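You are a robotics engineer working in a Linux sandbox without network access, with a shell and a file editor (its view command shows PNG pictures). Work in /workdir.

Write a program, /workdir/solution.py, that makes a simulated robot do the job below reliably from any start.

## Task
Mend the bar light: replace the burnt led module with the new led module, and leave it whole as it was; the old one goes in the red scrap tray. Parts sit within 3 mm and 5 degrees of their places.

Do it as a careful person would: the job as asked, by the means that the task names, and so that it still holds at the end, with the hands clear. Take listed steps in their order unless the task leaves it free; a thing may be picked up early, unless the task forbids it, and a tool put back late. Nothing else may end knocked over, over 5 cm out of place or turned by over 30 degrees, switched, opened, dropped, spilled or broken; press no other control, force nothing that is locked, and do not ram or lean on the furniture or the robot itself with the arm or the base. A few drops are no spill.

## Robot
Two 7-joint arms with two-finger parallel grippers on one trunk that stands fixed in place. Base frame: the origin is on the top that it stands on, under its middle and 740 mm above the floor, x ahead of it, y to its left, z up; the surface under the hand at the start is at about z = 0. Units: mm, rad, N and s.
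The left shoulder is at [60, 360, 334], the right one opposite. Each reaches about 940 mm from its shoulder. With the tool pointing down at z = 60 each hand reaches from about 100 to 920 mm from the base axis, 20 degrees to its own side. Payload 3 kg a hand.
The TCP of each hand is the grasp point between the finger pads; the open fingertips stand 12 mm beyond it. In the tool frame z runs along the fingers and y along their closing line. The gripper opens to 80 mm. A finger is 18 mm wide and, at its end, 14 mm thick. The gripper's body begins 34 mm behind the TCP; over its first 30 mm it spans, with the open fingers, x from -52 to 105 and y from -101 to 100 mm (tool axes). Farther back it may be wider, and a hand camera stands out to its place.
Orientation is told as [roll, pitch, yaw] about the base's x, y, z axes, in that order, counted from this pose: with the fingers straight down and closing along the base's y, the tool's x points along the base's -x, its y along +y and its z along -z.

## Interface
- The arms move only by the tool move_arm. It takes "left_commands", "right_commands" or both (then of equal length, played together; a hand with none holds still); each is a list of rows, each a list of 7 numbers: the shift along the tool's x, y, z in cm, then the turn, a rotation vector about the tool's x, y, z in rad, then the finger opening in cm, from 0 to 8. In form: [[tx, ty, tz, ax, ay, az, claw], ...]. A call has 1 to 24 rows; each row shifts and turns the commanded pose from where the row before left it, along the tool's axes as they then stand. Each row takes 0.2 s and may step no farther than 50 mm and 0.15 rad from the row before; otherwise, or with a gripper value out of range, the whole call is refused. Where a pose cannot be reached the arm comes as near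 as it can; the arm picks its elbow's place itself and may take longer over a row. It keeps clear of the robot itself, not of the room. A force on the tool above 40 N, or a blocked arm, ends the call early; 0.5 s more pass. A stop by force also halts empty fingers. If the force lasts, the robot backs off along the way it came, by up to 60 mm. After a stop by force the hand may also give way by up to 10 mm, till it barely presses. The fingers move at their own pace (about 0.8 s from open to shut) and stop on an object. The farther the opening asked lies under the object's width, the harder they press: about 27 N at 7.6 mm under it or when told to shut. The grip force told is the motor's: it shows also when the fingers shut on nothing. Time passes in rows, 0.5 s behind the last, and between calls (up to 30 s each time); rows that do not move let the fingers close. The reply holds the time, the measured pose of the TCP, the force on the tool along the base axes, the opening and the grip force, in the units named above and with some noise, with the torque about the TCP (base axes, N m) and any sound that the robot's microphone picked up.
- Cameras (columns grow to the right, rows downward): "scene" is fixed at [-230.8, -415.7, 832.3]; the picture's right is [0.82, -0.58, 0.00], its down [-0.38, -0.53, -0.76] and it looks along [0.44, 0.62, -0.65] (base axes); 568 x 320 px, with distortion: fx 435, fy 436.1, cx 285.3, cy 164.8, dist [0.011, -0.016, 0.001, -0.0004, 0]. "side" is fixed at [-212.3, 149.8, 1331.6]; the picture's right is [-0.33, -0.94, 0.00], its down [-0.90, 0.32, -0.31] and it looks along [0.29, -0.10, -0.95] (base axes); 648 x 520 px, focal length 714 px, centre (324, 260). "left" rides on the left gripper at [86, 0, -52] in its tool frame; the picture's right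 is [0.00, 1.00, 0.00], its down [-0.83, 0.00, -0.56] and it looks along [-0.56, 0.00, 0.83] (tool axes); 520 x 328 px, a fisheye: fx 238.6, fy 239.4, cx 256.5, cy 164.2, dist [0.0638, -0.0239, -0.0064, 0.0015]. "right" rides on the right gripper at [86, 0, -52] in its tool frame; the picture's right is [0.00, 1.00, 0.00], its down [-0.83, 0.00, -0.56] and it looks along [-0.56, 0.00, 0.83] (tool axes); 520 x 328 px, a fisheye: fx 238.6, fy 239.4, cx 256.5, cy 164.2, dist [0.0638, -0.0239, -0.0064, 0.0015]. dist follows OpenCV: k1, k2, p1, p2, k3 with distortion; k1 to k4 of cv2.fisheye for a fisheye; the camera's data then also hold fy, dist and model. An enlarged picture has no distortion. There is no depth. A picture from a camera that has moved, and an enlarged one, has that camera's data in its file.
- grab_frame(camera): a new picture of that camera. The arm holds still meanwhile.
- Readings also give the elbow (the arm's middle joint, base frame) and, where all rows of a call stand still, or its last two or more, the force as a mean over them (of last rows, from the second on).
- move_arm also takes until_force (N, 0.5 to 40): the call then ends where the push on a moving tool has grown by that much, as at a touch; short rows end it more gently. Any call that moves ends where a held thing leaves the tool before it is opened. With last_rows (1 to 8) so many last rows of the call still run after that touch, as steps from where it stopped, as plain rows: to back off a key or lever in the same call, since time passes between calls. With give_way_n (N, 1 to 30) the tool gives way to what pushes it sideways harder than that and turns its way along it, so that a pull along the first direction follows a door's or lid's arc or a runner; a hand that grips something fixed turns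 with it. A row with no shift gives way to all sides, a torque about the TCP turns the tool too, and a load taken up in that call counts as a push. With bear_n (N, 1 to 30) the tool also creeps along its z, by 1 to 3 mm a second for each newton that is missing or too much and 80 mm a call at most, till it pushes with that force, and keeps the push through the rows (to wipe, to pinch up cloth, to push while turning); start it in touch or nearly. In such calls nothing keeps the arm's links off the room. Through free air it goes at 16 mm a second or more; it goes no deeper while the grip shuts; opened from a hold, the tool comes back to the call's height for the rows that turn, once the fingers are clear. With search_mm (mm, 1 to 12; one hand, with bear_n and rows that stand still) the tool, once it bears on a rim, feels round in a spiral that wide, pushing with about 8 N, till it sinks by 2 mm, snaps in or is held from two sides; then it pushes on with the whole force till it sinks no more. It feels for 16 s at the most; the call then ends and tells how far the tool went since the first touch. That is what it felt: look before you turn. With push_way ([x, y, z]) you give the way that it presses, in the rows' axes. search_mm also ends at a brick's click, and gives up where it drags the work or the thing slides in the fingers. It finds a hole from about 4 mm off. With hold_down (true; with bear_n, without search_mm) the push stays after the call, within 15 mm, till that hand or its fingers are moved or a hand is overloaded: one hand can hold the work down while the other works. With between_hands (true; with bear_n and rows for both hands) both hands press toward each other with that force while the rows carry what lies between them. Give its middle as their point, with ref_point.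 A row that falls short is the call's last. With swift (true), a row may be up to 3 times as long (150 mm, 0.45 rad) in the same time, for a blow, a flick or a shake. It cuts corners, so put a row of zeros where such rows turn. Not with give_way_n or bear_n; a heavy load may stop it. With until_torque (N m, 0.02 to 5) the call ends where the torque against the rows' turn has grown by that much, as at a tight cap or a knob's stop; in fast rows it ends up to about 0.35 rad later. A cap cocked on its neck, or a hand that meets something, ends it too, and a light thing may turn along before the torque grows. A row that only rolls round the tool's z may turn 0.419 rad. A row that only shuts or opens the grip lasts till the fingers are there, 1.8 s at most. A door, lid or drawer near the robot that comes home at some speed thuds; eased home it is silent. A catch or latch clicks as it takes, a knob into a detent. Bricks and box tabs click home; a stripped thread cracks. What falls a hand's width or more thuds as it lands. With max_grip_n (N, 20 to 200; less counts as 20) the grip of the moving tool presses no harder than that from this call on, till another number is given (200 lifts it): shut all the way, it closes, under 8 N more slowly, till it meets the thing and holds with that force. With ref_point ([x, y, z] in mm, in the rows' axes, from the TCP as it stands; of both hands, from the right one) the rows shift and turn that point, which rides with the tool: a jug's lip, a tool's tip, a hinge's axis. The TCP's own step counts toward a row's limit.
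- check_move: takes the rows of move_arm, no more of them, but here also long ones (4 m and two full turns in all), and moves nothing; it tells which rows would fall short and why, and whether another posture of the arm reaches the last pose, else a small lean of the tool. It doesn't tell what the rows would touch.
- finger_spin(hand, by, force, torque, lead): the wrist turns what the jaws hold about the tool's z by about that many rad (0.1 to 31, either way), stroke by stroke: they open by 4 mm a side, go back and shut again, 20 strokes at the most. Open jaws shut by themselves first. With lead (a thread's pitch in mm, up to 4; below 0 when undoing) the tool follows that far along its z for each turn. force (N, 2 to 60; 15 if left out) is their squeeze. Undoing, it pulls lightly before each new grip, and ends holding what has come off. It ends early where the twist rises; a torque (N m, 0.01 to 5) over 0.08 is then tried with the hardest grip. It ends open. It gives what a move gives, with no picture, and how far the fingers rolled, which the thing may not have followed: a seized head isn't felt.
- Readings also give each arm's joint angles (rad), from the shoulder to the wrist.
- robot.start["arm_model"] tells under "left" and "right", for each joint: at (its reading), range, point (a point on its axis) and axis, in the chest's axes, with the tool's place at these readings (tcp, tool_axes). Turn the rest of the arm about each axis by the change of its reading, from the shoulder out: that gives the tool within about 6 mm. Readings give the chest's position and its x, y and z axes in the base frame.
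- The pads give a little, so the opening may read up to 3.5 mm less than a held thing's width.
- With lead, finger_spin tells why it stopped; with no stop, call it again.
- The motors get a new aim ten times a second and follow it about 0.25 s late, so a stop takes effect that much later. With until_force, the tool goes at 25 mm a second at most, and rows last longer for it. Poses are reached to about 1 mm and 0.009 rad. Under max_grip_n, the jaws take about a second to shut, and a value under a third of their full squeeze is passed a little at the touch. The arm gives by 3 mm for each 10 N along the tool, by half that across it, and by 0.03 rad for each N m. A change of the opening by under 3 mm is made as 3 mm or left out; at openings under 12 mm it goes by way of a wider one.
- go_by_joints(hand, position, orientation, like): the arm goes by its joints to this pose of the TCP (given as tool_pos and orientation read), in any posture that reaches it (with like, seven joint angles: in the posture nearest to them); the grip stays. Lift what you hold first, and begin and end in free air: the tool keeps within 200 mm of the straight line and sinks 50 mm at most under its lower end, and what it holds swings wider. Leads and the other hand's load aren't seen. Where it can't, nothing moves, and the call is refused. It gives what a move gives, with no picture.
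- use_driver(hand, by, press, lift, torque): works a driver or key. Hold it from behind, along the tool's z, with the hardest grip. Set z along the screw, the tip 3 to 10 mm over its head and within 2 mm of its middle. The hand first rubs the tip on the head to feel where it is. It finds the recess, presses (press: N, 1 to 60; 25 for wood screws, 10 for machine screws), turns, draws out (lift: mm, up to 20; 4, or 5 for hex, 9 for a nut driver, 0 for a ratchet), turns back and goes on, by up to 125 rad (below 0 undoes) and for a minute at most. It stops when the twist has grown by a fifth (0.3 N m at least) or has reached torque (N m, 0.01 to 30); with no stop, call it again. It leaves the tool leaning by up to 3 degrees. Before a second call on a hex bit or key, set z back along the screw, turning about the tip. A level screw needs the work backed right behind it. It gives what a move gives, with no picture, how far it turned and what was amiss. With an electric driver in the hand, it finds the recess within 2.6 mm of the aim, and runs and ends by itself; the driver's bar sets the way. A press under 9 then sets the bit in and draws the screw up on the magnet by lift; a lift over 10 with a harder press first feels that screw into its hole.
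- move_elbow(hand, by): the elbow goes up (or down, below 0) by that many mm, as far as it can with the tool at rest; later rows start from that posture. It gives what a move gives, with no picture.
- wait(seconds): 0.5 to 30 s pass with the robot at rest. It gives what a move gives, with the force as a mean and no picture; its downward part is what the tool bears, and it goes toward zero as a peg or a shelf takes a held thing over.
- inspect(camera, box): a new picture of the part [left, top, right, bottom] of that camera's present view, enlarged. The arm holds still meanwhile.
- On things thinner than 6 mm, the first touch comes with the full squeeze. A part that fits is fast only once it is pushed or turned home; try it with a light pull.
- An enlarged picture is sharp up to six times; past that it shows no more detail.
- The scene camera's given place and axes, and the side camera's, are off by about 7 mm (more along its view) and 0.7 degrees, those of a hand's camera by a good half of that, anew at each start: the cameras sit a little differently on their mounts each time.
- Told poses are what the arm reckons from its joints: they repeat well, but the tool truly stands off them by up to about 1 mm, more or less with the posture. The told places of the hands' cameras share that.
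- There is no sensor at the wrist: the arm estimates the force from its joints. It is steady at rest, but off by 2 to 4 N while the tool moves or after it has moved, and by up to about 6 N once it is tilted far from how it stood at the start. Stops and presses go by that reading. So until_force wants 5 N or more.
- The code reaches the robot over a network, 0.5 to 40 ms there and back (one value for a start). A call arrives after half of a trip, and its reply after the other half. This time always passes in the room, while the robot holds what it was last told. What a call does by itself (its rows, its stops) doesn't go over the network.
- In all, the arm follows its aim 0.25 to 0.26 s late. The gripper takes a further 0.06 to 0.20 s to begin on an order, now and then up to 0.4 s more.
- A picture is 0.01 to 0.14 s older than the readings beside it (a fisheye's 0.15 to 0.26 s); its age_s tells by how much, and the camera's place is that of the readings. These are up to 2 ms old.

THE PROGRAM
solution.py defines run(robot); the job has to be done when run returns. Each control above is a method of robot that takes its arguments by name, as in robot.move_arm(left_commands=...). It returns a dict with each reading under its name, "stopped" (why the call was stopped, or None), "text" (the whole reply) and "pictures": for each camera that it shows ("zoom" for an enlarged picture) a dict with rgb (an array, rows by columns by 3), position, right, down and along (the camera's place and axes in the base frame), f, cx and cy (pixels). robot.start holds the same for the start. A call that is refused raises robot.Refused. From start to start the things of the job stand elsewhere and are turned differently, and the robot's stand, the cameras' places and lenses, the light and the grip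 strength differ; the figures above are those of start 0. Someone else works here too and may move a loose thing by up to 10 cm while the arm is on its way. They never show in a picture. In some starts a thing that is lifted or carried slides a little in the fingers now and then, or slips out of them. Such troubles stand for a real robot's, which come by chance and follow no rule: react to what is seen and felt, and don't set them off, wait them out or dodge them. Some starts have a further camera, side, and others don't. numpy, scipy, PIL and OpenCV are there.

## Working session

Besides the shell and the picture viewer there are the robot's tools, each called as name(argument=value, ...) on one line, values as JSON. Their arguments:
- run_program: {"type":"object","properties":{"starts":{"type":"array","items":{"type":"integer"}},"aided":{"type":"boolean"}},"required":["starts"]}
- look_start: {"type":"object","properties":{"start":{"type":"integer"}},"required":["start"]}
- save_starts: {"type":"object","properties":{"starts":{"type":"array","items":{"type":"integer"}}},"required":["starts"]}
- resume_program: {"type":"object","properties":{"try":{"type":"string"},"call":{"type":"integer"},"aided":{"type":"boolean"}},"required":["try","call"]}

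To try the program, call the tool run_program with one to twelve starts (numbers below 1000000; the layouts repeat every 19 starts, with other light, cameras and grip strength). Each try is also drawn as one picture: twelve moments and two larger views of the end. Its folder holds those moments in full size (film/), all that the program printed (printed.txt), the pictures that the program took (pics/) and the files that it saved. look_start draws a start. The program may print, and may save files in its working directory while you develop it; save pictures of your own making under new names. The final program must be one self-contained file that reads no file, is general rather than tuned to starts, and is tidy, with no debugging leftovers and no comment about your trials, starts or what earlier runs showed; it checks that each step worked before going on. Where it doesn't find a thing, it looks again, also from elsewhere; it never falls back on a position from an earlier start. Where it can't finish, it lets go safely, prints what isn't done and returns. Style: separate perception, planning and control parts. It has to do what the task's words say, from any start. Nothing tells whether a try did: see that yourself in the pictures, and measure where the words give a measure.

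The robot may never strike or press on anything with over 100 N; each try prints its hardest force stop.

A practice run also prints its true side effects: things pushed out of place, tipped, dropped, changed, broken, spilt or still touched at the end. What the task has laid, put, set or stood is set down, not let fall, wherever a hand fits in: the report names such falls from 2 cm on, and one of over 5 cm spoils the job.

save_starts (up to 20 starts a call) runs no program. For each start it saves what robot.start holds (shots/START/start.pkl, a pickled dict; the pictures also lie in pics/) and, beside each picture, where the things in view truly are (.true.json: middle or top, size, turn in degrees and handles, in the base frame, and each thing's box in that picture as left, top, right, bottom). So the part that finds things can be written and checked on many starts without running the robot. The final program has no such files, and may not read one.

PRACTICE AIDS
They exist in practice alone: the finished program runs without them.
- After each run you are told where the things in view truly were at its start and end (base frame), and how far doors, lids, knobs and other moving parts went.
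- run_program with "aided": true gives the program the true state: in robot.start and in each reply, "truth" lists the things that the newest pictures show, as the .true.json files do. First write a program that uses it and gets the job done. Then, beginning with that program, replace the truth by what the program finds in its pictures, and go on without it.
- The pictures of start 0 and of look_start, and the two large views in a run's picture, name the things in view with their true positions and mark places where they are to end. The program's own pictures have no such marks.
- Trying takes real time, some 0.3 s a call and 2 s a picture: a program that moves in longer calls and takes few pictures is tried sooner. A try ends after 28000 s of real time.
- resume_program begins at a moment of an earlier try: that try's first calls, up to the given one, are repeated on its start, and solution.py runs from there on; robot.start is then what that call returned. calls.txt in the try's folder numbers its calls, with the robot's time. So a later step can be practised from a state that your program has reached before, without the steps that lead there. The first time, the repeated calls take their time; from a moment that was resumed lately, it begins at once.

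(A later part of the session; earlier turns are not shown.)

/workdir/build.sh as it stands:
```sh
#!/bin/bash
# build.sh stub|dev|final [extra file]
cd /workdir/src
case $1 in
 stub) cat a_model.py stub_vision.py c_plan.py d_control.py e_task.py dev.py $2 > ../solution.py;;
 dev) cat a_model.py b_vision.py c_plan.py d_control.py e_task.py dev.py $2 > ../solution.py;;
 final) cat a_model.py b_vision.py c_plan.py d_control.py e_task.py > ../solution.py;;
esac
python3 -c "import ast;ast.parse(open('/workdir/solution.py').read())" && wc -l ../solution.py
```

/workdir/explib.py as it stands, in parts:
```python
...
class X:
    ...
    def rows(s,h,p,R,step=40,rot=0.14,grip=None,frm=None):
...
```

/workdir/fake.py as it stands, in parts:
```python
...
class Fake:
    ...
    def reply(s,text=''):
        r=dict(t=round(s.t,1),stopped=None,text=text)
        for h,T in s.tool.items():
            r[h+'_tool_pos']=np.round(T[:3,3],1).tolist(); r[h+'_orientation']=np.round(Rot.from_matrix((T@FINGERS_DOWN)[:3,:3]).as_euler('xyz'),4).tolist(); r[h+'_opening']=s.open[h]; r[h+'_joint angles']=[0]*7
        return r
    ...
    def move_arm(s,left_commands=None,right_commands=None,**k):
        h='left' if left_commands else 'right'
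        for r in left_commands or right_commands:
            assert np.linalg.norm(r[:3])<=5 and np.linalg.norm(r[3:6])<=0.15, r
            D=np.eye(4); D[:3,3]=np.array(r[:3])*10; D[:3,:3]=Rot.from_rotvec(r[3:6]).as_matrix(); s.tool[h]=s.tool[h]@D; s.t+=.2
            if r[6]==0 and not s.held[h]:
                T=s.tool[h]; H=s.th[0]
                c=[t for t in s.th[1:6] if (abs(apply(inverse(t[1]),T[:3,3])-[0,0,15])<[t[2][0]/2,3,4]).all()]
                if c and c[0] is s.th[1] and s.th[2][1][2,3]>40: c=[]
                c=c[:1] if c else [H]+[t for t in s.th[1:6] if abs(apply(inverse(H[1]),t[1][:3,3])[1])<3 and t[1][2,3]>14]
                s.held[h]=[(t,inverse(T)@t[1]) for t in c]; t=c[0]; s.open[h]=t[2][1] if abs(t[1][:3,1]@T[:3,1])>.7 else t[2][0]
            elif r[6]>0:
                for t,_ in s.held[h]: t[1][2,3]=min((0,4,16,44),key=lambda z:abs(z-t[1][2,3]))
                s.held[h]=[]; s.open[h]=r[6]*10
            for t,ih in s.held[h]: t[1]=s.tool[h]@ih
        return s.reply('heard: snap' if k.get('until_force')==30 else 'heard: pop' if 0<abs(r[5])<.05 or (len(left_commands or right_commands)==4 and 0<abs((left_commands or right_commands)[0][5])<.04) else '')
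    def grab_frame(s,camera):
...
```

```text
= 0|L clip g0/0.0; aside|R clip g0/0.0; aside|R cover g-18/3.1; aside|slot 0|L burnt g0/0.0; scrap|R new g0/3.1; seat|R cover g-18/3.1; seat|L clip g0/0.0; seat|Once more: the clip did not snap in|seat|Once more: the clip did not snap in|seat|Once more: the clip did not snap in|seat|Once more: the clip did not snap in|seat|Once more: the clip did not snap in|seat|Once more: the clip did not snap in|seat|Once more: the clip did not snap in|aside|#263 hunt clip|L clip g0/0.0/-0.12; seat|Once more: the clip did not snap in|seat|Once more: the clip did not snap in|seat|Once more: the clip did not snap in|seat|Once more: the clip did not snap in|seat|Once more: the clip did not snap in|seat|Once more: the clip did not snap in|seat|Once more: the clip did not snap in|aside|#353 hunt clip|L clip g0/0.0; seat|Once more: the clip did not snap in|seat|Once more: the clip did not snap in|seat|Once more: the clip did not snap in|seat|Once more: the clip did not snap in|seat|Once more: the clip did not snap in|seat|Once more: the clip did not snap in|seat|Once more: the clip did not snap in|aside|#443 hunt clip|L clip g0/3.1; seat|Once more: the clip did not snap in|seat|Once more: the clip did not snap in|seat|Once more: the clip did not snap in|seat|Once more: the clip did not snap in|seat|Once more: the clip did not snap in|seat|Once more: the clip did not snap in|seat|Once more: the clip did not snap in|aside|#533 hunt clip|L clip g0/0.0/-0.2; seat|Once more: the clip did not snap in|seat|Once more: the clip did not snap in|seat|Once more: the clip did not snap in|seat|Once more: the clip did not snap in|seat|Once more: the clip did not snap in|seat|Once more: the clip did not snap in|seat|Once more: the clip did not snap in|aside|#623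 hunt clip|L clip g0/0.0/-0.3; seat|Once more: the clip did not snap in|seat|Once more: the clip did not snap in|seat|Once more: the clip did not snap in|seat|Once more: the clip did not snap in|seat|Once more: the clip did not snap in|seat|Once more: the clip did not snap in|seat|Once more: the clip did not snap in|aside|#713 hunt clip|L clip g0/0.0/-0.12; seat|Once more: the clip did not snap in|seat|Once more: the clip did not snap in|seat|Once more: the clip did not snap in|seat|Once more: the clip did not snap in|seat|Once more: the clip did not snap in|seat|Once more: the clip did not snap in|seat|Once more: the clip did not snap in|aside|#803 hunt clip|L clip g0/0.0; seat|Once more: the clip did not snap in|seat|Once more: the clip did not snap in|seat|Once more: the clip did not snap in|seat|Once more: the clip did not snap in|seat|Once more: the clip did not snap in|seat|Once more: the clip did not snap in|seat|Once more: the clip did not snap in|aside|#893 hunt clip|L clip g0/3.1; Traceback (most recent call last):|  File "solution.py", line 1532, in run|  File "solution.py", line 1541, in MAIN|  File "solution.py", line 1430, in mend|  File "solution.py", line 1423, in step|  File "solution.py", line 1391, in transfer|  File "solution.py", line 1529, in wrapped|  File "solution.py", line 1239, in pick|    break|  File "solution.py", line 1190, in grip|    return not part.seated and abs(x) < TRAY.length / 2 - 10 and abs(y) < TRAY.width / 2 - 10|    ^^^^^^^^^^^^^^^^^^^^^^^^^^^^^^^^^^^^^^^^^^^^^^^^^^^^^^^^^^^^^^^^^^|  File "solution.py", line 1067, in go|    arm.held, arm.in_hand = part, grasp.in_hand|           ^^^^^^^^^^^^^^^^^^^^^^^^^^^^^^^^^^^|  File "solution.py", line 583, in route|  File "solution.py", line 970, in refused_stances|    self.working = arm|               ^^^^^^^|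  File "solution.py", line 1492, in call|SystemError: too long|calls 901 real 11 cpu 12|
= 1|L clip g0/0.0; aside|R clip g0/0.0; aside|L cover g-18/0.0; aside|slot 0|L burnt g-12/0.0; scrap|R new g0/3.1/-0.12; aside*|L new g0/0.0; seat|L cover g-18/0.0; seat|L clip g0/0.0; seat|R clip g0/0.0; seat|UNDONE: []|calls 255 real 22 cpu 34|
= 3|L clip g0/0.0/-0.12; aside|L clip g0/3.1; aside|L cover g-18/0.0; aside|slot 0|L burnt g0/0.0; scrap|R new g12/3.1; seat|L cover g-18/0.0; seat|L clip g0/0.0/-0.12; seat|Once more: the clip did not snap in|seat|Once more: the clip did not snap in|seat|Once more: the clip did not snap in|seat|Once more: the clip did not snap in|seat|Once more: the clip did not snap in|seat|Once more: the clip did not snap in|seat|Once more: the clip did not snap in|aside|#266 hunt clip|L clip g0/0.0/-0.2; seat|Once more: the clip did not snap in|seat|Once more: the clip did not snap in|seat|Once more: the clip did not snap in|seat|Once more: the clip did not snap in|seat|Once more: the clip did not snap in|seat|Once more: the clip did not snap in|seat|Once more: the clip did not snap in|aside|#356 hunt clip|L clip g0/0.0/-0.12; seat|Once more: the clip did not snap in|seat|Once more: the clip did not snap in|seat|Once more: the clip did not snap in|seat|Once more: the clip did not snap in|seat|Once more: the clip did not snap in|seat|Once more: the clip did not snap in|seat|Once more: the clip did not snap in|aside|#446 hunt clip|L clip g0/0.0/-0.3; seat|Once more: the clip did not snap in|seat|Once more: the clip did not snap in|seat|Once more: the clip did not snap in|seat|Once more: the clip did not snap in|seat|Once more: the clip did not snap in|seat|Once more: the clip did not snap in|seat|Once more: the clip did not snap in|aside|#536 hunt clip|L clip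 g0/0.0/-0.2; seat|Once more: the clip did not snap in|seat|Once more: the clip did not snap in|seat|Once more: the clip did not snap in|seat|Once more: the clip did not snap in|seat|Once more: the clip did not snap in|seat|Once more: the clip did not snap in|seat|Once more: the clip did not snap in|aside|#626 hunt clip|L clip g0/0.0/-0.12; seat|Once more: the clip did not snap in|seat|Once more: the clip did not snap in|seat|Once more: the clip did not snap in|seat|Once more: the clip did not snap in|seat|Once more: the clip did not snap in|seat|Once more: the clip did not snap in|seat|Once more: the clip did not snap in|aside|#716 hunt clip|L clip g0/0.0/-0.3; seat|Once more: the clip did not snap in|seat|Once more: the clip did not snap in|seat|Once more: the clip did not snap in|seat|Once more: the clip did not snap in|seat|Once more: the clip did not snap in|seat|Once more: the clip did not snap in|seat|Once more: the clip did not snap in|aside|#806 hunt clip|L clip g0/0.0/-0.2; seat|Once more: the clip did not snap in|seat|Once more: the clip did not snap in|seat|Once more: the clip did not snap in|seat|Once more: the clip did not snap in|seat|Once more: the clip did not snap in|seat|Once more: the clip did not snap in|seat|Once more: the clip did not snap in|aside|#896 hunt clip|Traceback (most recent call last):|  File "solution.py", line 1532, in run|  File "solution.py", line 1541, in MAIN|  File "solution.py", line 1430, in mend|  File "solution.py", line 1419, in step|  File "solution.py", line 1529, in wrapped|  File "solution.py", line 1141, in hunt|    arm.follow([raised(arm.stance, grasp.hover)], step=7, settle=2)|                    ^^^^^^^^^^^^^^^^^^^^^^^^^^^^^^^^^^|  File "solution.py", line 1147, in tell_height|    if "snap" in arm.heard():|              ^^^^^^^^^^^^^^^|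  File "solution.py", line 1093, in views_from|    self.sight(arm, housing)|        ^^^^^^^^^^^^^^^^^^^^|  File "solution.py", line 1067, in go|    arm.held, arm.in_hand = part, grasp.in_hand|           ^^^^^^^^^^^^^^^^^^^^^^^^^^^^^^^^^^^|  File "solution.py", line 583, in route|  File "solution.py", line 970, in refused_stances|    self.working = arm|               ^^^^^^^|  File "solution.py", line 1492, in call|SystemError: too long|calls 901 real 9 cpu 43|
= 9|R clip g0/3.1; aside|R clip g0/0.0/-0.2; aside|R cover g-18/3.1; aside|slot 0|R burnt g0/3.1; aside*|L burnt g0/3.1; scrap|R new g0/3.1; seat|R cover g-18/3.1; seat|R clip g0/3.1; seat|Once more: the clip did not snap in|seat|Once more: the clip did not snap in|seat|Once more: the clip did not snap in|seat|Once more: the clip did not snap in|seat|Once more: the clip did not snap in|seat|Once more: the clip did not snap in|seat|Once more: the clip did not snap in|aside|#288 hunt clip|L clip g0/0.0; seat|Once more: the clip did not snap in|seat|Once more: the clip did not snap in|seat|Once more: the clip did not snap in|seat|Once more: the clip did not snap in|seat|Once more: the clip did not snap in|seat|Once more: the clip did not snap in|seat|Once more: the clip did not snap in|aside|#382 hunt clip|L clip g0/0.0/-0.12; seat|Once more: the clip did not snap in|seat|Once more: the clip did not snap in|seat|Once more: the clip did not snap in|seat|Once more: the clip did not snap in|seat|Once more: the clip did not snap in|seat|Once more: the clip did not snap in|seat|Once more: the clip did not snap in|aside|#472 hunt clip|L clip g0/0.0; seat|Once more: the clip did not snap in|seat|Once more: the clip did not snap in|seat|Once more: the clip did not snap in|seat|Once more: the clip did not snap in|seat|Once more: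 the clip did not snap in|seat|Once more: the clip did not snap in|seat|Once more: the clip did not snap in|aside|#562 hunt clip|L clip g0/0.0/-0.2; seat|Once more: the clip did not snap in|seat|Once more: the clip did not snap in|seat|Once more: the clip did not snap in|seat|Once more: the clip did not snap in|seat|Once more: the clip did not snap in|seat|Once more: the clip did not snap in|seat|Once more: the clip did not snap in|aside|#652 hunt clip|R clip g0/3.1/-0.12; seat|Once more: the clip did not snap in|seat|Once more: the clip did not snap in|seat|Once more: the clip did not snap in|seat|Once more: the clip did not snap in|seat|Once more: the clip did not snap in|seat|Once more: the clip did not snap in|seat|Once more: the clip did not snap in|aside|#746 hunt clip|R clip g0/3.1; seat|Once more: the clip did not snap in|seat|Once more: the clip did not snap in|seat|Once more: the clip did not snap in|seat|Once more: the clip did not snap in|seat|Once more: the clip did not snap in|seat|Once more: the clip did not snap in|seat|Once more: the clip did not snap in|aside|#836 hunt clip|R clip g0/3.1/-0.2; seat|Once more: the clip did not snap in|seat|Once more: the clip did not snap in|seat|Once more: the clip did not snap in|seat|Once more: the clip did not snap in|seat|Once more: the clip did not snap in|seat|Traceback (most recent call last):|  File "solution.py", line 1532, in run|  File "solution.py", line 1541, in MAIN|  File "solution.py", line 1430, in mend|  File "solution.py", line 1423, in step|  File "solution.py", line 1396, in transfer|  File "solution.py", line 1351, in deliver|  File "solution.py", line 1529, in wrapped|  File "solution.py", line 1318, in place|    self.log.append("      " + "; ".join(f"{t['name'][:9]}|       ^^^^^^^^^^^^^^^^^^^^^^^^^^^^^^|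  File "solution.py", line 1285, in approach|    self._r = robot; self.start = robot.start; self.Refused = robot.Refused|    ^^^^^^^^^^^^^^^^^^^^^^^^^^^|  File "solution.py", line 1153, in sight|  File "solution.py", line 1275, in views|    print("Not finished:", trouble)|                    ^^^^^^^^^^^^^^^|  File "solution.py", line 1096, in views_from|    def unsnap(self, arm, grasp):|                  ^^^^^^^^^^^^^^^|  File "solution.py", line 214, in look|    print("held not in truth"); return True|        ^^^^^^^^^^^^^^^^^^^^^^^^^^^^^^^^^^^|  File "solution.py", line 1492, in call|SystemError: too long|calls 901 real 19 cpu 61|
= 10|L clip g0/0.0; aside|R clip g0/0.0; aside|R cover g-18/3.1; aside|slot 0|L burnt g0/0.0; scrap|R new g-20/3.1/-0.12; seat|R cover g-18/3.1; seat|L clip g0/0.0; seat|Once more: the clip did not snap in|seat|Once more: the clip did not snap in|seat|Once more: the clip did not snap in|seat|Once more: the clip did not snap in|seat|Once more: the clip did not snap in|seat|Once more: the clip did not snap in|seat|Once more: the clip did not snap in|aside|#265 hunt clip|L clip g0/0.0/-0.12; seat|Once more: the clip did not snap in|seat|Once more: the clip did not snap in|seat|Once more: the clip did not snap in|seat|Once more: the clip did not snap in|seat|Once more: the clip did not snap in|seat|Once more: the clip did not snap in|seat|Once more: the clip did not snap in|aside|#355 hunt clip|L clip g0/0.0/-0.2; seat|Once more: the clip did not snap in|seat|Once more: the clip did not snap in|seat|Once more: the clip did not snap in|seat|Once more: the clip did not snap in|seat|Once more: the clip did not snap in|seat|Once more: the clip did not snap in|seat|Once more: the clip did not snap in|aside|#445 hunt clip|L clip g0/0.0; seat|Once more: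 the clip did not snap in|seat|Once more: the clip did not snap in|seat|Once more: the clip did not snap in|seat|Once more: the clip did not snap in|seat|Once more: the clip did not snap in|seat|Once more: the clip did not snap in|seat|Once more: the clip did not snap in|aside|#535 hunt clip|L clip g0/0.0/-0.12; seat|Once more: the clip did not snap in|seat|Once more: the clip did not snap in|seat|Once more: the clip did not snap in|seat|Once more: the clip did not snap in|seat|Once more: the clip did not snap in|seat|Once more: the clip did not snap in|seat|Once more: the clip did not snap in|aside|#625 hunt clip|L clip g0/0.0/-0.3; seat|Once more: the clip did not snap in|seat|Once more: the clip did not snap in|seat|Once more: the clip did not snap in|seat|Once more: the clip did not snap in|seat|Once more: the clip did not snap in|seat|Once more: the clip did not snap in|seat|Once more: the clip did not snap in|aside|#715 hunt clip|L clip g0/0.0/-0.2; seat|Once more: the clip did not snap in|seat|Once more: the clip did not snap in|seat|Once more: the clip did not snap in|seat|Once more: the clip did not snap in|seat|Once more: the clip did not snap in|seat|Once more: the clip did not snap in|seat|Once more: the clip did not snap in|aside|#805 hunt clip|L clip g0/0.0; seat|Once more: the clip did not snap in|seat|Once more: the clip did not snap in|seat|Once more: the clip did not snap in|seat|Once more: the clip did not snap in|seat|Once more: the clip did not snap in|seat|Once more: the clip did not snap in|seat|Once more: the clip did not snap in|aside|#895 hunt clip|Traceback (most recent call last):|  File "solution.py", line 1532, in run|  File "solution.py", line 1541, in MAIN|  File "solution.py", line 1430, in mend|  File "solution.py", line 1419, in step|  File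 "solution.py", line 1529, in wrapped|  File "solution.py", line 1141, in hunt|    arm.follow([raised(arm.stance, grasp.hover)], step=7, settle=2)|                    ^^^^^^^^^^^^^^^^^^^^^^^^^^^^^^^^^^|  File "solution.py", line 1147, in tell_height|    if "snap" in arm.heard():|              ^^^^^^^^^^^^^^^|  File "solution.py", line 1093, in views_from|    self.sight(arm, housing)|        ^^^^^^^^^^^^^^^^^^^^|  File "solution.py", line 1070, in go|    part.seated = False|  File "solution.py", line 994, in follow|    for arm in self.arms:|                  ^^^^^^^|  File "solution.py", line 930, in _send|  File "solution.py", line 1492, in call|SystemError: too long|calls 901 real 11 cpu 72|
= 15|R clip g0/3.1; aside|R clip g0/0.0/-0.12; aside|R cover g-18/3.1; aside|slot 0|R burnt g0/3.1; aside*|L burnt g0/3.1; scrap|R new g0/1.6; aside*|R new g0/3.1; seat|R cover g-18/3.1; seat|R clip g0/3.1; seat|R clip g0/0.0/-0.12; seat|Once more: the clip did not snap in|seat|Once more: the clip did not snap in|seat|Once more: the clip did not snap in|seat|Once more: the clip did not snap in|seat|Once more: the clip did not snap in|seat|Once more: the clip did not snap in|seat|Once more: the clip did not snap in|aside|#335 hunt clip|R clip g0/0.0/-0.2; seat|Once more: the clip did not snap in|seat|Once more: the clip did not snap in|seat|Once more: the clip did not snap in|seat|Once more: the clip did not snap in|seat|Once more: the clip did not snap in|seat|Once more: the clip did not snap in|seat|Once more: the clip did not snap in|aside|#425 hunt clip|R clip g0/0.0/-0.3; seat|Once more: the clip did not snap in|seat|Once more: the clip did not snap in|seat|Once more: the clip did not snap in|seat|Once more: the clip did not snap in|seat|Once more: the clip did not snap in|seat|Once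 more: the clip did not snap in|seat|Once more: the clip did not snap in|aside|#515 hunt clip|R clip g0/0.0/-0.12; seat|Once more: the clip did not snap in|seat|Once more: the clip did not snap in|seat|Once more: the clip did not snap in|seat|Once more: the clip did not snap in|seat|Once more: the clip did not snap in|seat|Once more: the clip did not snap in|seat|Once more: the clip did not snap in|aside|#605 hunt clip|R clip g0/0.0/-0.2; seat|Once more: the clip did not snap in|seat|Once more: the clip did not snap in|seat|Once more: the clip did not snap in|seat|Once more: the clip did not snap in|seat|Once more: the clip did not snap in|seat|Once more: the clip did not snap in|seat|Once more: the clip did not snap in|aside|#695 hunt clip|R clip g0/0.0/-0.3; seat|Once more: the clip did not snap in|seat|Once more: the clip did not snap in|seat|Once more: the clip did not snap in|seat|Once more: the clip did not snap in|seat|Once more: the clip did not snap in|seat|Once more: the clip did not snap in|seat|Once more: the clip did not snap in|aside|#785 hunt clip|R clip g0/0.0/-0.12; seat|Once more: the clip did not snap in|seat|Once more: the clip did not snap in|seat|Once more: the clip did not snap in|seat|Once more: the clip did not snap in|seat|Once more: the clip did not snap in|seat|Once more: the clip did not snap in|seat|Once more: the clip did not snap in|aside|#875 hunt clip|R clip g0/0.0/-0.2; seat|Traceback (most recent call last):|  File "solution.py", line 1532, in run|  File "solution.py", line 1541, in MAIN|  File "solution.py", line 1430, in mend|  File "solution.py", line 1423, in step|  File "solution.py", line 1396, in transfer|  File "solution.py", line 1351, in deliver|  File "solution.py", line 1529, in wrapped|  File "solution.py", line 1326, in place|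    def run(robot):|                ^^^|  File "solution.py", line 1308, in latch|    heard = [l for l in r["text"].splitlines() if l.startswith("heard")]|    ^^^^^^^^^^^^^^^^^^^^^^^^^^^^^^^^^^^^^^^^^^^|  File "solution.py", line 994, in follow|    for arm in self.arms:|                  ^^^^^^^|  File "solution.py", line 930, in _send|  File "solution.py", line 1492, in call|SystemError: too long|calls 901 real 37 cpu 109|
= 16|L clip g0/0.0; aside|R clip g0/0.0/-0.2; aside|R cover g-18/3.1; aside|slot 0|L burnt g-20/3.1/-0.12; scrap|R new g0/3.1/-0.12; seat|R cover g-18/3.1; seat|L clip g0/0.0; seat|Once more: the clip did not snap in|seat|Once more: the clip did not snap in|seat|Once more: the clip did not snap in|seat|Once more: the clip did not snap in|seat|Once more: the clip did not snap in|seat|Once more: the clip did not snap in|seat|Once more: the clip did not snap in|aside|#269 hunt clip|L clip g0/0.0; seat|Once more: the clip did not snap in|seat|Once more: the clip did not snap in|seat|Once more: the clip did not snap in|seat|Once more: the clip did not snap in|seat|Once more: the clip did not snap in|seat|Once more: the clip did not snap in|seat|Once more: the clip did not snap in|aside|#359 hunt clip|R clip g0/3.1; seat|Once more: the clip did not snap in|seat|Once more: the clip did not snap in|seat|Once more: the clip did not snap in|seat|Once more: the clip did not snap in|seat|Once more: the clip did not snap in|seat|Once more: the clip did not snap in|seat|Once more: the clip did not snap in|aside|#452 hunt clip|R clip g0/3.1; seat|Once more: the clip did not snap in|seat|Once more: the clip did not snap in|seat|Once more: the clip did not snap in|seat|Once more: the clip did not snap in|seat|Once more: the clip did not snap in|seat|Once more: the clip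 did not snap in|seat|Once more: the clip did not snap in|aside|#542 hunt clip|R clip g0/3.1; seat|Once more: the clip did not snap in|seat|Once more: the clip did not snap in|seat|Once more: the clip did not snap in|seat|Once more: the clip did not snap in|seat|Once more: the clip did not snap in|seat|Once more: the clip did not snap in|seat|Once more: the clip did not snap in|aside|#632 hunt clip|R clip g0/3.1; seat|Once more: the clip did not snap in|seat|Once more: the clip did not snap in|seat|Once more: the clip did not snap in|seat|Once more: the clip did not snap in|seat|Once more: the clip did not snap in|seat|Once more: the clip did not snap in|seat|Once more: the clip did not snap in|aside|#722 hunt clip|R clip g0/3.1; seat|Once more: the clip did not snap in|seat|Once more: the clip did not snap in|seat|Once more: the clip did not snap in|seat|Once more: the clip did not snap in|seat|Once more: the clip did not snap in|seat|Once more: the clip did not snap in|seat|Once more: the clip did not snap in|aside|#812 hunt clip|R clip g0/3.1; seat|Once more: the clip did not snap in|seat|Once more: the clip did not snap in|seat|Once more: the clip did not snap in|seat|Once more: the clip did not snap in|seat|Once more: the clip did not snap in|seat|Once more: the clip did not snap in|seat|Once more: the clip did not snap in|aside|Traceback (most recent call last):|  File "solution.py", line 1532, in run|  File "solution.py", line 1541, in MAIN|  File "solution.py", line 1430, in mend|  File "solution.py", line 1416, in step|  File "solution.py", line 1362, in put_away|    return f"r{m[1]}:{m[2][4:9]}{float(m[3]):.0f}" if m else r["text"][33:90]|           ^^^^^^^^^^^^^^^^^^^^^^^^^^^^^^|  File "solution.py", line 1351, in deliver|  File "solution.py", line 1529, in wrapped|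  File "solution.py", line 1330, in place|    def wrapped(*a, _f=getattr(job, name), _n=name):|    ^^^^^^^^^^^^^^^^^^^^^^^|  File "solution.py", line 1337, in confirm|    try:|    |  File "solution.py", line 214, in look|    print("held not in truth"); return True|        ^^^^^^^^^^^^^^^^^^^^^^^^^^^^^^^^^^^|  File "solution.py", line 1492, in call|SystemError: too long|calls 901 real 21 cpu 130|
real	2m11.339s
user	2m2.432s
sys	0m7.373s
```

```bash
cd /workdir; python3 - <<'EOF'
import re
s=open('fake.py').read()
i=s.index("        return s.reply('heard: snap'"); j=s.index('\n',i)
s=s[:i]+"        rows=left_commands or right_commands\n        return s.reply('heard: snap' if k.get('until_force')==30 else 'heard: pop' if len(rows)==4 and .03<abs(rows[1][5])<.08 and abs(rows[1][2])<.06 and s.held[h] else '')"+s[j:]
open('fake.py','w').write(s)
EOF
cat > fk.sh <<'EOF'
#!/bin/bash
python3 fake.py "$@" 2>&1 | sed -E 's/#[0-9]+ pick //; s/ module//; s/end //; s/\/0\.0;/;/; s/ \{.*//; s/ checks.*real/ real/; s/left/L/; s/right/R/' | tr '\n' '|' | sed 's/=====/\n=/g' | cut -c1-${W:-520}; echo
EOF
(./fk.sh 0 2 3 4 5 6 7 8 9 > /tmp/o1 &  ./fk.sh 10 11 12 13 14 15 16 17 18 > /tmp/o2; wait); cat /tmp/o1 /tmp/o2
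```

```text
= 0|L clip g0/0.0; aside|R clip g0/0.0; aside|R cover g-18/3.1; aside|slot 0|L burnt g0/0.0; scrap|R new g0/3.1; seat|R cover g-18/3.1; seat|L clip g0/0.0; seat|R clip g0/0.0; seat|UNDONE: []|calls 233 real 7 cpu 7|
= 2|L clip g0/0.0; aside|R clip g0/0.0; aside|R cover g-18/3.1; aside|slot 0|L burnt g0/0.0; scrap|R new g0/3.1; seat|R cover g-18/3.1; seat|L clip g0/0.0; seat|R clip g0/0.0; seat|UNDONE: []|calls 255 real 8 cpu 15|
= 3|L clip g0/0.0/-0.12; aside|L clip g0/3.1; aside|L cover g-18/0.0; aside|slot 0|L burnt g0/0.0; scrap|R new g12/3.1; seat|L cover g-18/0.0; seat|L clip g0/0.0/-0.12; seat|L clip g0/3.1; seat|UNDONE: []|calls 232 real 6 cpu 21|
= 4|L clip g0/0.0; aside|R clip g0/0.0; aside|R cover g-18/3.1; aside|slot 0|L burnt g0/0.0; scrap|R new g0/3.1; seat|R cover g-18/3.1; seat|R clip g0/3.1; seat|R clip g0/0.0; seat|UNDONE: []|calls 226 real 6 cpu 27|
= 5|L clip g0/0.0; aside|L clip g0/3.1; aside|R cover g-18/3.1; aside|slot 0|L burnt g0/0.0; scrap|R new g0/3.1; seat|R cover g-18/3.1; seat|L clip g0/0.0; seat|L clip g0/3.1; seat|UNDONE: []|calls 230 real 7 cpu 34|
= 6|R clip g0/0.0; aside|R clip g0/0.0; aside|R cover g-18/3.1; aside|slot 0|R burnt g0/3.1; scrap|R new g0/3.1; seat|R cover g-18/3.1; seat|R clip g0/0.0; seat|R clip g0/0.0; seat|UNDONE: []|calls 232 real 15 cpu 48|
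= 7|L clip g0/0.0; aside|L clip g0/3.1; aside|L cover g-18/0.0; aside|slot 0|L burnt g-12/0.0; scrap|R new g12/3.1; seat|L cover g-18/0.0; seat|L clip g0/0.0; seat|L clip g0/3.1; seat|UNDONE: []|calls 221 real 6 cpu 54|
= 8|R clip g0/3.1; aside|R clip g0/0.0; aside|L cover g-18/0.0; aside|slot 0|L burnt g0/0.0; scrap|L new g0/0.0; seat|L cover g-18/0.0; seat|R clip g0/3.1; seat|R clip g0/0.0; seat|UNDONE: []|calls 237 real 7 cpu 61|
= 9|R clip g0/3.1; aside|R clip g0/0.0/-0.2; aside|R cover g-18/3.1; aside|slot 0|R burnt g0/3.1; aside*|L burnt g0/3.1; scrap|R new g0/3.1; seat|R cover g-18/3.1; seat|R clip g0/3.1; seat|R clip g0/0.0/-0.2; seat|UNDONE: []|calls 255 real 13 cpu 74|


= 10|L clip g0/0.0; aside|R clip g0/0.0; aside|R cover g-18/3.1; aside|slot 0|L burnt g0/0.0; scrap|R new g-20/3.1/-0.12; seat|R cover g-18/3.1; seat|L clip g0/0.0; seat|R clip g0/0.0; seat|UNDONE: []|calls 236 real 7 cpu 7|
= 11|L clip g0/0.0; aside|L clip g0/0.0; aside|R cover g-18/3.1; aside|slot 0|L burnt g-12/0.0; scrap|L new g0/0.0; seat|R cover g-18/3.1; seat|L clip g0/0.0; seat|L clip g0/0.0; seat|UNDONE: []|calls 228 real 7 cpu 14|
= 12|L clip g0/0.0; aside|R clip g0/0.0; aside|R cover g-18/3.1; aside|slot 0|R burnt g0/3.1; aside*|L burnt g0/0.0; scrap|R new g0/3.1; seat|R cover g-18/3.1; seat|R clip g0/3.1; seat|R clip g0/0.0; seat|UNDONE: []|calls 246 real 9 cpu 23|
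= 13|L clip g0/0.0; aside|R clip g0/0.0; aside|L cover g-18/0.0; aside|slot 0|L burnt g0/0.0; scrap|R new g0/1.6; aside*|R new g0/3.1; seat|L cover g-18/0.0; seat|L clip g0/0.0; seat|R clip g0/0.0; seat|UNDONE: []|calls 255 real 16 cpu 39|
= 14|L clip g0/0.0; aside|R clip g0/0.0; aside|R cover g-18/3.1; aside|slot 0|L burnt g0/0.0; scrap|R new g0/1.6; aside*|R new g0/3.1; seat|R cover g-18/3.1; seat|R clip g0/3.1; seat|R clip g0/0.0; seat|UNDONE: []|calls 247 real 24 cpu 63|
= 15|R clip g0/3.1; aside|R clip g0/0.0/-0.12; aside|R cover g-18/3.1; aside|slot 0|R burnt g0/3.1; aside*|L burnt g0/3.1; scrap|R new g0/1.6; aside*|R new g0/3.1; seat|R cover g-18/3.1; seat|R clip g0/3.1; seat|R clip g0/0.0/-0.12; seat|UNDONE: []|calls 281 real 36 cpu 98|
= 16|L clip g0/0.0; aside|R clip g0/0.0/-0.2; aside|R cover g-18/3.1; aside|slot 0|L burnt g-20/3.1/-0.12; scrap|R new g0/3.1/-0.12; seat|R cover g-18/3.1; seat|L clip g0/0.0; seat|R clip g0/0.0/-0.2; seat|UNDONE: []|calls 241 real 14 cpu 111|
= 17|L clip g0/0.0; aside|L clip g0/3.1; aside|L cover g-18/0.0; aside|slot 0|L burnt g0/0.0; scrap|R new g0/1.6; aside*|R new g0/3.1; seat|L cover g-18/0.0; seat|L clip g0/0.0; seat|L clip g0/3.1; seat|UNDONE: []|calls 242 real 8 cpu 119|
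= 18|L clip g0/0.0; aside|R clip g0/0.0; aside|R cover g-18/3.1; aside|slot 0|L burnt g0/0.0; scrap|R new g-12/3.1/-0.12; seat|R cover g-18/3.1; seat|L clip g0/0.0; seat|R clip g0/0.0; seat|UNDONE: []|calls 234 real 6 cpu 125|
```

```bash
cd /workdir; ./build.sh dev; grep -n "truth" solution.py | cut -c1-120
```

```text
2031 ../solution.py
1999:                    self.shots.append(dict(n=self.n, cam=kw["camera"], kind=cam, pic=p, stack=stack, truth=r.get("t
2000:                                           reply={k: v for k, v in self.last.items() if k not in ("pictures", "trut
2001:            if name == "grab_frame" and r.get("truth"):
2002:                self.log.append("      " + "; ".join(f"{t['name'][:9]} {t['centre']} {t['yaw']} {t['tilt']}" for t 
```

run_program(starts=[19,23,27,30,32,33], aided=true)

```text
start 19: the program ran to its end; ended at 355 s after 259 calls; force stops 0; side effects: none; picture: runs/024_start19/film.png
truly, at the start (base frame, mm): bar light housing middle [241.0, 62.0, 26.0], turned -73.0 degrees; led module middle [218.0, 242.0, 17.0], turned -71.0 degrees; glare frame middle [241.0, 62.0, 25.0], turned -73.0 degrees; opal diffuser middle [241.0, 62.0, 36.0], turned -73.0 degrees; end clip middle [211.0, 160.0, 52.0], turned -73.0 degrees; end clip middle [272.0, -37.0, 52.0], turned -73.0 degrees; scrap top [230.0, -290.0, 4.0], turned -90.0 degrees; leaflet middle [447.0, 95.0, 133.0], turned -93.0 degrees; black antistatic tote middle [500.0, 440.0, 28.0], turned -91.0 degrees; red scrap tray middle [230.0, -290.0, 15.0], turned -90.0 degrees; price list book middle [500.0, -410.0, 8.0], turned -94.0 degrees; module rest middle [218.0, 242.0, 6.0], turned 19.0 degrees
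truly, at the end (base frame, mm): bar light housing middle [241.0, 63.0, 26.0], turned -73.0 degrees; led module middle [241.0, 63.0, 21.0], turned -73.0 degrees; glare frame middle [241.0, 63.0, 25.0], turned -73.0 degrees; opal diffuser middle [241.0, 63.0, 36.0], turned -73.0 degrees; end clip middle [212.0, 162.0, 52.0], turned -73.0 degrees; end clip middle [271.0, -35.0, 52.0], turned -73.0 degrees; burnt led module middle [230.0, -283.0, 9.0], turned -150.0 degrees; scrap top [230.0, -290.0, 4.0], turned -90.0 degrees; cream tape roll middle [300.0, -700.0, 24.0], turned -90.0 degrees; boxed spare lens middle [140.0, -825.0, 20.0], turned -84.0 degrees; boxed suction cups middle [220.0, -940.0, 17.0], turned -87.0 degrees; black antistatic tote middle [500.0, -780.0, 28.0], turned -85.0 degrees; price list book middle [500.0, 810.0, 8.0], turned -96.0 degrees
#45 pick left end clip g0/0.0/0.0; aside
#66 pick right end clip g0/0.0/0.0; aside
#91 pick right cover g-18/3.1/0.0; aside
#113 pick left burnt module g0/0.0/0.0; scrap
#137 pick right new module g0/3.1/0.0; seat
Once more: the new module came to rest too high
seat
#169 pick right cover g-18/3.1/0.0; seat
#190 pick left end clip g0/0.0/0.0; seat
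#217 pick right end clip g0/0.0/0.0; Setback: the end clip was not where it had been
#224 pick right end clip g0/0.0/0.0; seat
Once more: the end clip came to rest too high
seat
UNDONE: []
calls 259 checks 51 failed 0 pics 48 t 354.9 real 320 cpu 18

start 23: the program ran to its end; ended at 311 s after 232 calls; force stops 0; side effects: none; picture: runs/024_start23/film.png
truly, at the start (base frame, mm): bar light housing middle [190.0, 89.0, 26.0], turned -123.0 degrees; led module middle [262.0, 250.0, 17.0], turned -97.0 degrees; glare frame middle [190.0, 89.0, 25.0], turned -123.0 degrees; opal diffuser middle [190.0, 89.0, 36.0], turned -123.0 degrees; end clip middle [246.0, 176.0, 52.0], turned -123.0 degrees; end clip middle [135.0, 2.0, 52.0], turned -123.0 degrees; scrap top [125.0, -173.0, 4.0], turned -158.0 degrees; leaflet middle [446.0, 107.0, 133.0], turned -95.0 degrees; black antistatic tote middle [500.0, 440.0, 28.0], turned -91.0 degrees
truly, at the end (base frame, mm): bar light housing middle [191.0, 90.0, 26.0], turned -122.0 degrees; led module middle [191.0, 90.0, 21.0], turned -122.0 degrees; glare frame middle [191.0, 91.0, 25.0], turned -122.0 degrees; opal diffuser middle [191.0, 91.0, 36.0], turned -122.0 degrees; end clip middle [246.0, 177.0, 52.0], turned -123.0 degrees; end clip middle [136.0, 3.0, 52.0], turned -122.0 degrees; burnt led module middle [125.0, -174.0, 9.0], turned -67.0 degrees; scrap top [125.0, -173.0, 4.0], turned -158.0 degrees; cream tape roll middle [300.0, -700.0, 24.0], turned -90.0 degrees; boxed spare lens middle [140.0, -825.0, 20.0], turned -84.0 degrees; boxed suction cups middle [220.0, -940.0, 17.0], turned -87.0 degrees; black antistatic tote middle [500.0, -780.0, 28.0], turned -85.0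 degrees; price list book middle [500.0, 810.0, 8.0], turned -96.0 degrees
#45 pick left end clip g0/0.0/0.0; aside
#66 pick right end clip g0/0.0/0.0; aside
#92 pick right cover g-18/3.1/0.0; aside
#114 pick left burnt module g0/0.0/0.0; scrap
#137 pick right new module g0/3.1/0.0; seat
#162 pick right cover g-18/3.1/0.0; seat
#183 pick right end clip g0/3.1/0.0; seat
#204 pick right end clip g0/0.0/0.0; seat
UNDONE: []
calls 232 checks 44 failed 0 pics 45 t 311.2 real 292 cpu 16

start 27: the program ran to its end; ended at 370 s after 273 calls; force stops 0; side effects: none; picture: runs/024_start27/film.png
truly, at the start (base frame, mm): bar light housing middle [142.0, 20.0, 26.0], turned -59.0 degrees; led module middle [270.0, 117.0, 17.0], turned -73.0 degrees; glare frame middle [142.0, 20.0, 25.0], turned -59.0 degrees; opal diffuser middle [142.0, 20.0, 36.0], turned -59.0 degrees; end clip middle [88.0, 108.0, 52.0], turned -59.0 degrees; end clip middle [195.0, -68.0, 52.0], turned -59.0 degrees; scrap top [230.0, -290.0, 4.0], turned -90.0 degrees; price list book middle [500.0, -410.0, 8.0], turned -94.0 degrees; leaflet middle [447.0, -16.0, 133.0], turned -95.0 degrees; black antistatic tote middle [500.0, 440.0, 28.0], turned -91.0 degrees; red scrap tray middle [230.0, -290.0, 15.0], turned -90.0 degrees
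truly, at the end (base frame, mm): bar light housing middle [158.0, 35.0, 26.0], turned -59.0 degrees; led module middle [158.0, 35.0, 21.0], turned -59.0 degrees; glare frame middle [158.0, 35.0, 25.0], turned -58.0 degrees; opal diffuser middle [159.0, 35.0, 36.0], turned -59.0 degrees; end clip middle [104.0, 123.0, 52.0], turned -58.0 degrees; end clip middle [211.0, -53.0, 52.0], turned -59.0 degrees; burnt led module middle [235.0, -291.0, 9.0], turned -1.0 degrees; scrap top [230.0, -290.0, 4.0], turned -90.0 degrees; cream tape roll middle [300.0, -700.0, 24.0], turned -90.0 degrees; boxed spare lens middle [140.0, -825.0, 20.0], turned -84.0 degrees; boxed suction cups middle [220.0, -940.0, 17.0], turned -87.0 degrees; black antistatic tote middle [500.0, -780.0, 28.0], turned -85.0 degrees
#62 pick right end clip g0/3.1/0.0; aside
#82 pick right end clip g0/0.0/0.0; aside
#102 pick left cover g-18/0.0/0.0; aside
#129 pick left burnt module g0/0.0/0.0; scrap
aside
#149 hunt burnt module
#157 pick left burnt module g-12/3.1/0.0; scrap
#178 pick left new module g-12/0.0/0.0; Setback: the new module was not where it had been
#181 pick left new module g-12/0.0/0.0; seat
#200 pick left cover g-18/0.0/0.0; seat
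#221 pick right end clip g0/3.1/0.0; seat
#247 pick right end clip g0/0.0/0.0; seat
UNDONE: []
calls 273 checks 52 failed 0 pics 54 t 370.5 real 344 cpu 20

start 30: the program ran to its end; ended at 330 s after 238 calls; force stops 0; side effects: none; picture: runs/024_start30/film.png
truly, at the start (base frame, mm): bar light housing middle [194.0, -51.0, 26.0], turned -159.0 degrees; led module middle [269.0, 101.0, 17.0], turned -98.0 degrees; glare frame middle [194.0, -51.0, 25.0], turned -159.0 degrees; opal diffuser middle [194.0, -51.0, 36.0], turned -159.0 degrees; end clip middle [290.0, -14.0, 52.0], turned -159.0 degrees; end clip middle [98.0, -88.0, 52.0], turned -159.0 degrees; scrap top [230.0, -340.0, 4.0], turned -90.0 degrees; leaflet middle [458.0, 23.0, 133.0], turned -94.0 degrees; price list book middle [500.0, -460.0, 8.0], turned -94.0 degrees; red scrap tray middle [230.0, -340.0, 15.0], turned -90.0 degrees; module rest middle [269.0, 101.0, 6.0], turned -8.0 degrees; cream tape roll middle [300.0, -750.0, 24.0], turned -90.0 degrees; black antistatic tote middle [500.0, -830.0, 28.0], turned -85.0 degrees
truly, at the end (base frame, mm): bar light housing middle [192.0, -48.0, 26.0], turned -160.0 degrees; led module middle [192.0, -48.0, 21.0], turned -160.0 degrees; glare frame middle [191.0, -48.0, 25.0], turned -159.0 degrees; opal diffuser middle [191.0, -48.0, 36.0], turned -159.0 degrees; end clip middle [289.0, -13.0, 52.0], turned -161.0 degrees; end clip middle [95.0, -83.0, 52.0], turned -160.0 degrees; burnt led module middle [237.0, -340.0, 9.0], turned -180.0 degrees; scrap top [230.0, -340.0, 4.0], turned -90.0 degrees; cream tape roll middle [300.0, -750.0, 24.0], turned -90.0 degrees; boxed spare lens middle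 [140.0, -875.0, 20.0], turned -84.0 degrees; black antistatic tote middle [500.0, -830.0, 28.0], turned -85.0 degrees; price list book middle [500.0, 760.0, 8.0], turned -96.0 degrees
#44 pick left end clip g0/0.0/0.0; aside
#65 pick left end clip g0/0.0/0.0; aside
#85 pick right cover g-18/3.1/0.0; aside
#112 pick left burnt module g-12/0.0/0.0; scrap
#136 pick left new module g0/0.0/0.0; seat
#155 pick right cover g-18/3.1/0.0; seat
Once more: it is not seen how the cover sits in the fingers
seat
#183 pick left end clip g0/0.0/0.0; seat
#212 pick left end clip g0/0.0/0.0; seat
UNDONE: []
calls 238 checks 47 failed 0 pics 47 t 329.9 real 313 cpu 18

start 32: the program ran to its end; ended at 416 s after 285 calls; force stops 0; side effects: none; picture: runs/024_start32/film.png
truly, at the start (base frame, mm): bar light housing middle [152.0, -48.0, 26.0], turned -109.0 degrees; led module middle [214.0, 252.0, 17.0], turned -82.0 degrees; glare frame middle [152.0, -48.0, 25.0], turned -109.0 degrees; opal diffuser middle [152.0, -48.0, 36.0], turned -109.0 degrees; end clip middle [186.0, 50.0, 52.0], turned -109.0 degrees; end clip middle [119.0, -145.0, 52.0], turned -109.0 degrees; scrap top [230.0, -290.0, 4.0], turned -90.0 degrees; leaflet middle [378.0, 101.0, 133.0], turned -90.0 degrees; price list book middle [500.0, -410.0, 8.0], turned -94.0 degrees; red scrap tray middle [230.0, -290.0, 15.0], turned -90.0 degrees; black antistatic tote middle [500.0, 440.0, 28.0], turned -91.0 degrees
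truly, at the end (base frame, mm): bar light housing middle [153.0, -47.0, 26.0], turned -109.0 degrees; led module middle [153.0, -47.0, 21.0], turned -109.0 degrees; glare frame middle [154.0, -47.0, 25.0], turned -109.0 degrees; opal diffuser middle [153.0, -47.0, 36.0], turned -109.0 degrees; end clip middle [186.0, 50.0, 52.0], turned -109.0 degrees; end clip middle [120.0, -145.0, 52.0], turned -109.0 degrees; burnt led module middle [231.0, -284.0, 9.0], turned -150.0 degrees; scrap top [231.0, -291.0, 4.0], turned -90.0 degrees; cream tape roll middle [300.0, -700.0, 24.0], turned -90.0 degrees; boxed spare lens middle [140.0, -825.0, 20.0], turned -84.0 degrees; boxed suction cups middle [220.0, -940.0, 17.0], turned -87.0 degrees; black antistatic tote middle [500.0, -780.0, 28.0], turned -85.0 degrees; price list book middle [500.0, 810.0, 8.0], turned -96.0 degrees
#44 pick left end clip g0/0.0/0.0; aside
#65 pick right end clip g0/0.0/0.0; aside
#91 pick right cover g-18/3.1/0.0; aside
#114 pick left burnt module g0/0.0/0.0; scrap
#138 pick right new module g0/1.6/0.0; aside*
#163 pick right new module g0/3.1/0.0; seat
#183 pick right cover g-18/3.1/0.0; seat
#204 pick left end clip g0/0.0/0.0; seat
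#231 pick right end clip g0/0.0/0.0; Setback: the end clip was not where it had been
#239 pick right end clip g0/1.6/0.0; aside*
#259 pick right end clip g0/0.0/0.0; seat
UNDONE: []
calls 285 checks 53 failed 0 pics 54 t 416.0 real 384 cpu 27

start 33: the program ran to its end; ended at 360 s after 260 calls; force stops 0; side effects: none; picture: runs/024_start33/film.png
truly, at the start (base frame, mm): bar light housing middle [133.0, 63.0, 26.0], turned -80.0 degrees; led module middle [243.0, 159.0, 17.0], turned -80.0 degrees; glare frame middle [133.0, 63.0, 25.0], turned -80.0 degrees; opal diffuser middle [133.0, 63.0, 36.0], turned -80.0 degrees; end clip middle [115.0, 164.0, 52.0], turned -80.0 degrees; end clip middle [150.0, -39.0, 52.0], turned -80.0 degrees; scrap top [163.0, -197.0, 4.0], turned -53.0 degrees; leaflet middle [439.0, 41.0, 133.0], turned -76.0 degrees; black antistatic tote middle [500.0, 390.0, 28.0], turned -91.0 degrees; module rest middle [243.0, 159.0, 6.0], turned 10.0 degrees; price list book middle [500.0, 760.0, 8.0], turned -96.0 degrees
truly, at the end (base frame, mm): bar light housing middle [134.0, 64.0, 26.0], turned -80.0 degrees; led module middle [135.0, 64.0, 21.0], turned -80.0 degrees; glare frame middle [135.0, 64.0, 25.0], turned -80.0 degrees; opal diffuser middle [135.0, 64.0, 36.0], turned -80.0 degrees; end clip middle [117.0, 165.0, 52.0], turned -79.0 degrees; end clip middle [152.0, -38.0, 52.0], turned -81.0 degrees; burnt led module middle [164.0, -198.0, 9.0], turned -143.0 degrees; scrap top [163.0, -197.0, 4.0], turned -53.0 degrees; cream tape roll middle [300.0, -750.0, 24.0], turned -90.0 degrees; boxed spare lens middle [140.0, -875.0, 20.0], turned -84.0 degrees; price list book middle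 [500.0, 760.0, 8.0], turned -96.0 degrees; black antistatic tote middle [500.0, -830.0, 28.0], turned -85.0 degrees
#45 pick left end clip g0/0.0/0.0; aside
#66 pick right end clip g0/0.0/0.0; aside
#92 pick right cover g-18/3.1/0.0; aside
#114 pick left burnt module g0/0.0/0.0; scrap
#139 pick right new module g0/1.6/0.0; aside*
#163 pick right new module g0/3.1/0.0; seat
#183 pick right cover g-18/3.1/0.0; seat
#204 pick right end clip g0/3.1/0.0; seat
#225 pick right end clip g0/0.0/0.0; seat
Once more: the end clip came to rest too high
seat
UNDONE: []
calls 260 checks 49 failed 0 pics 50 t 359.8 real 360 cpu 31
```

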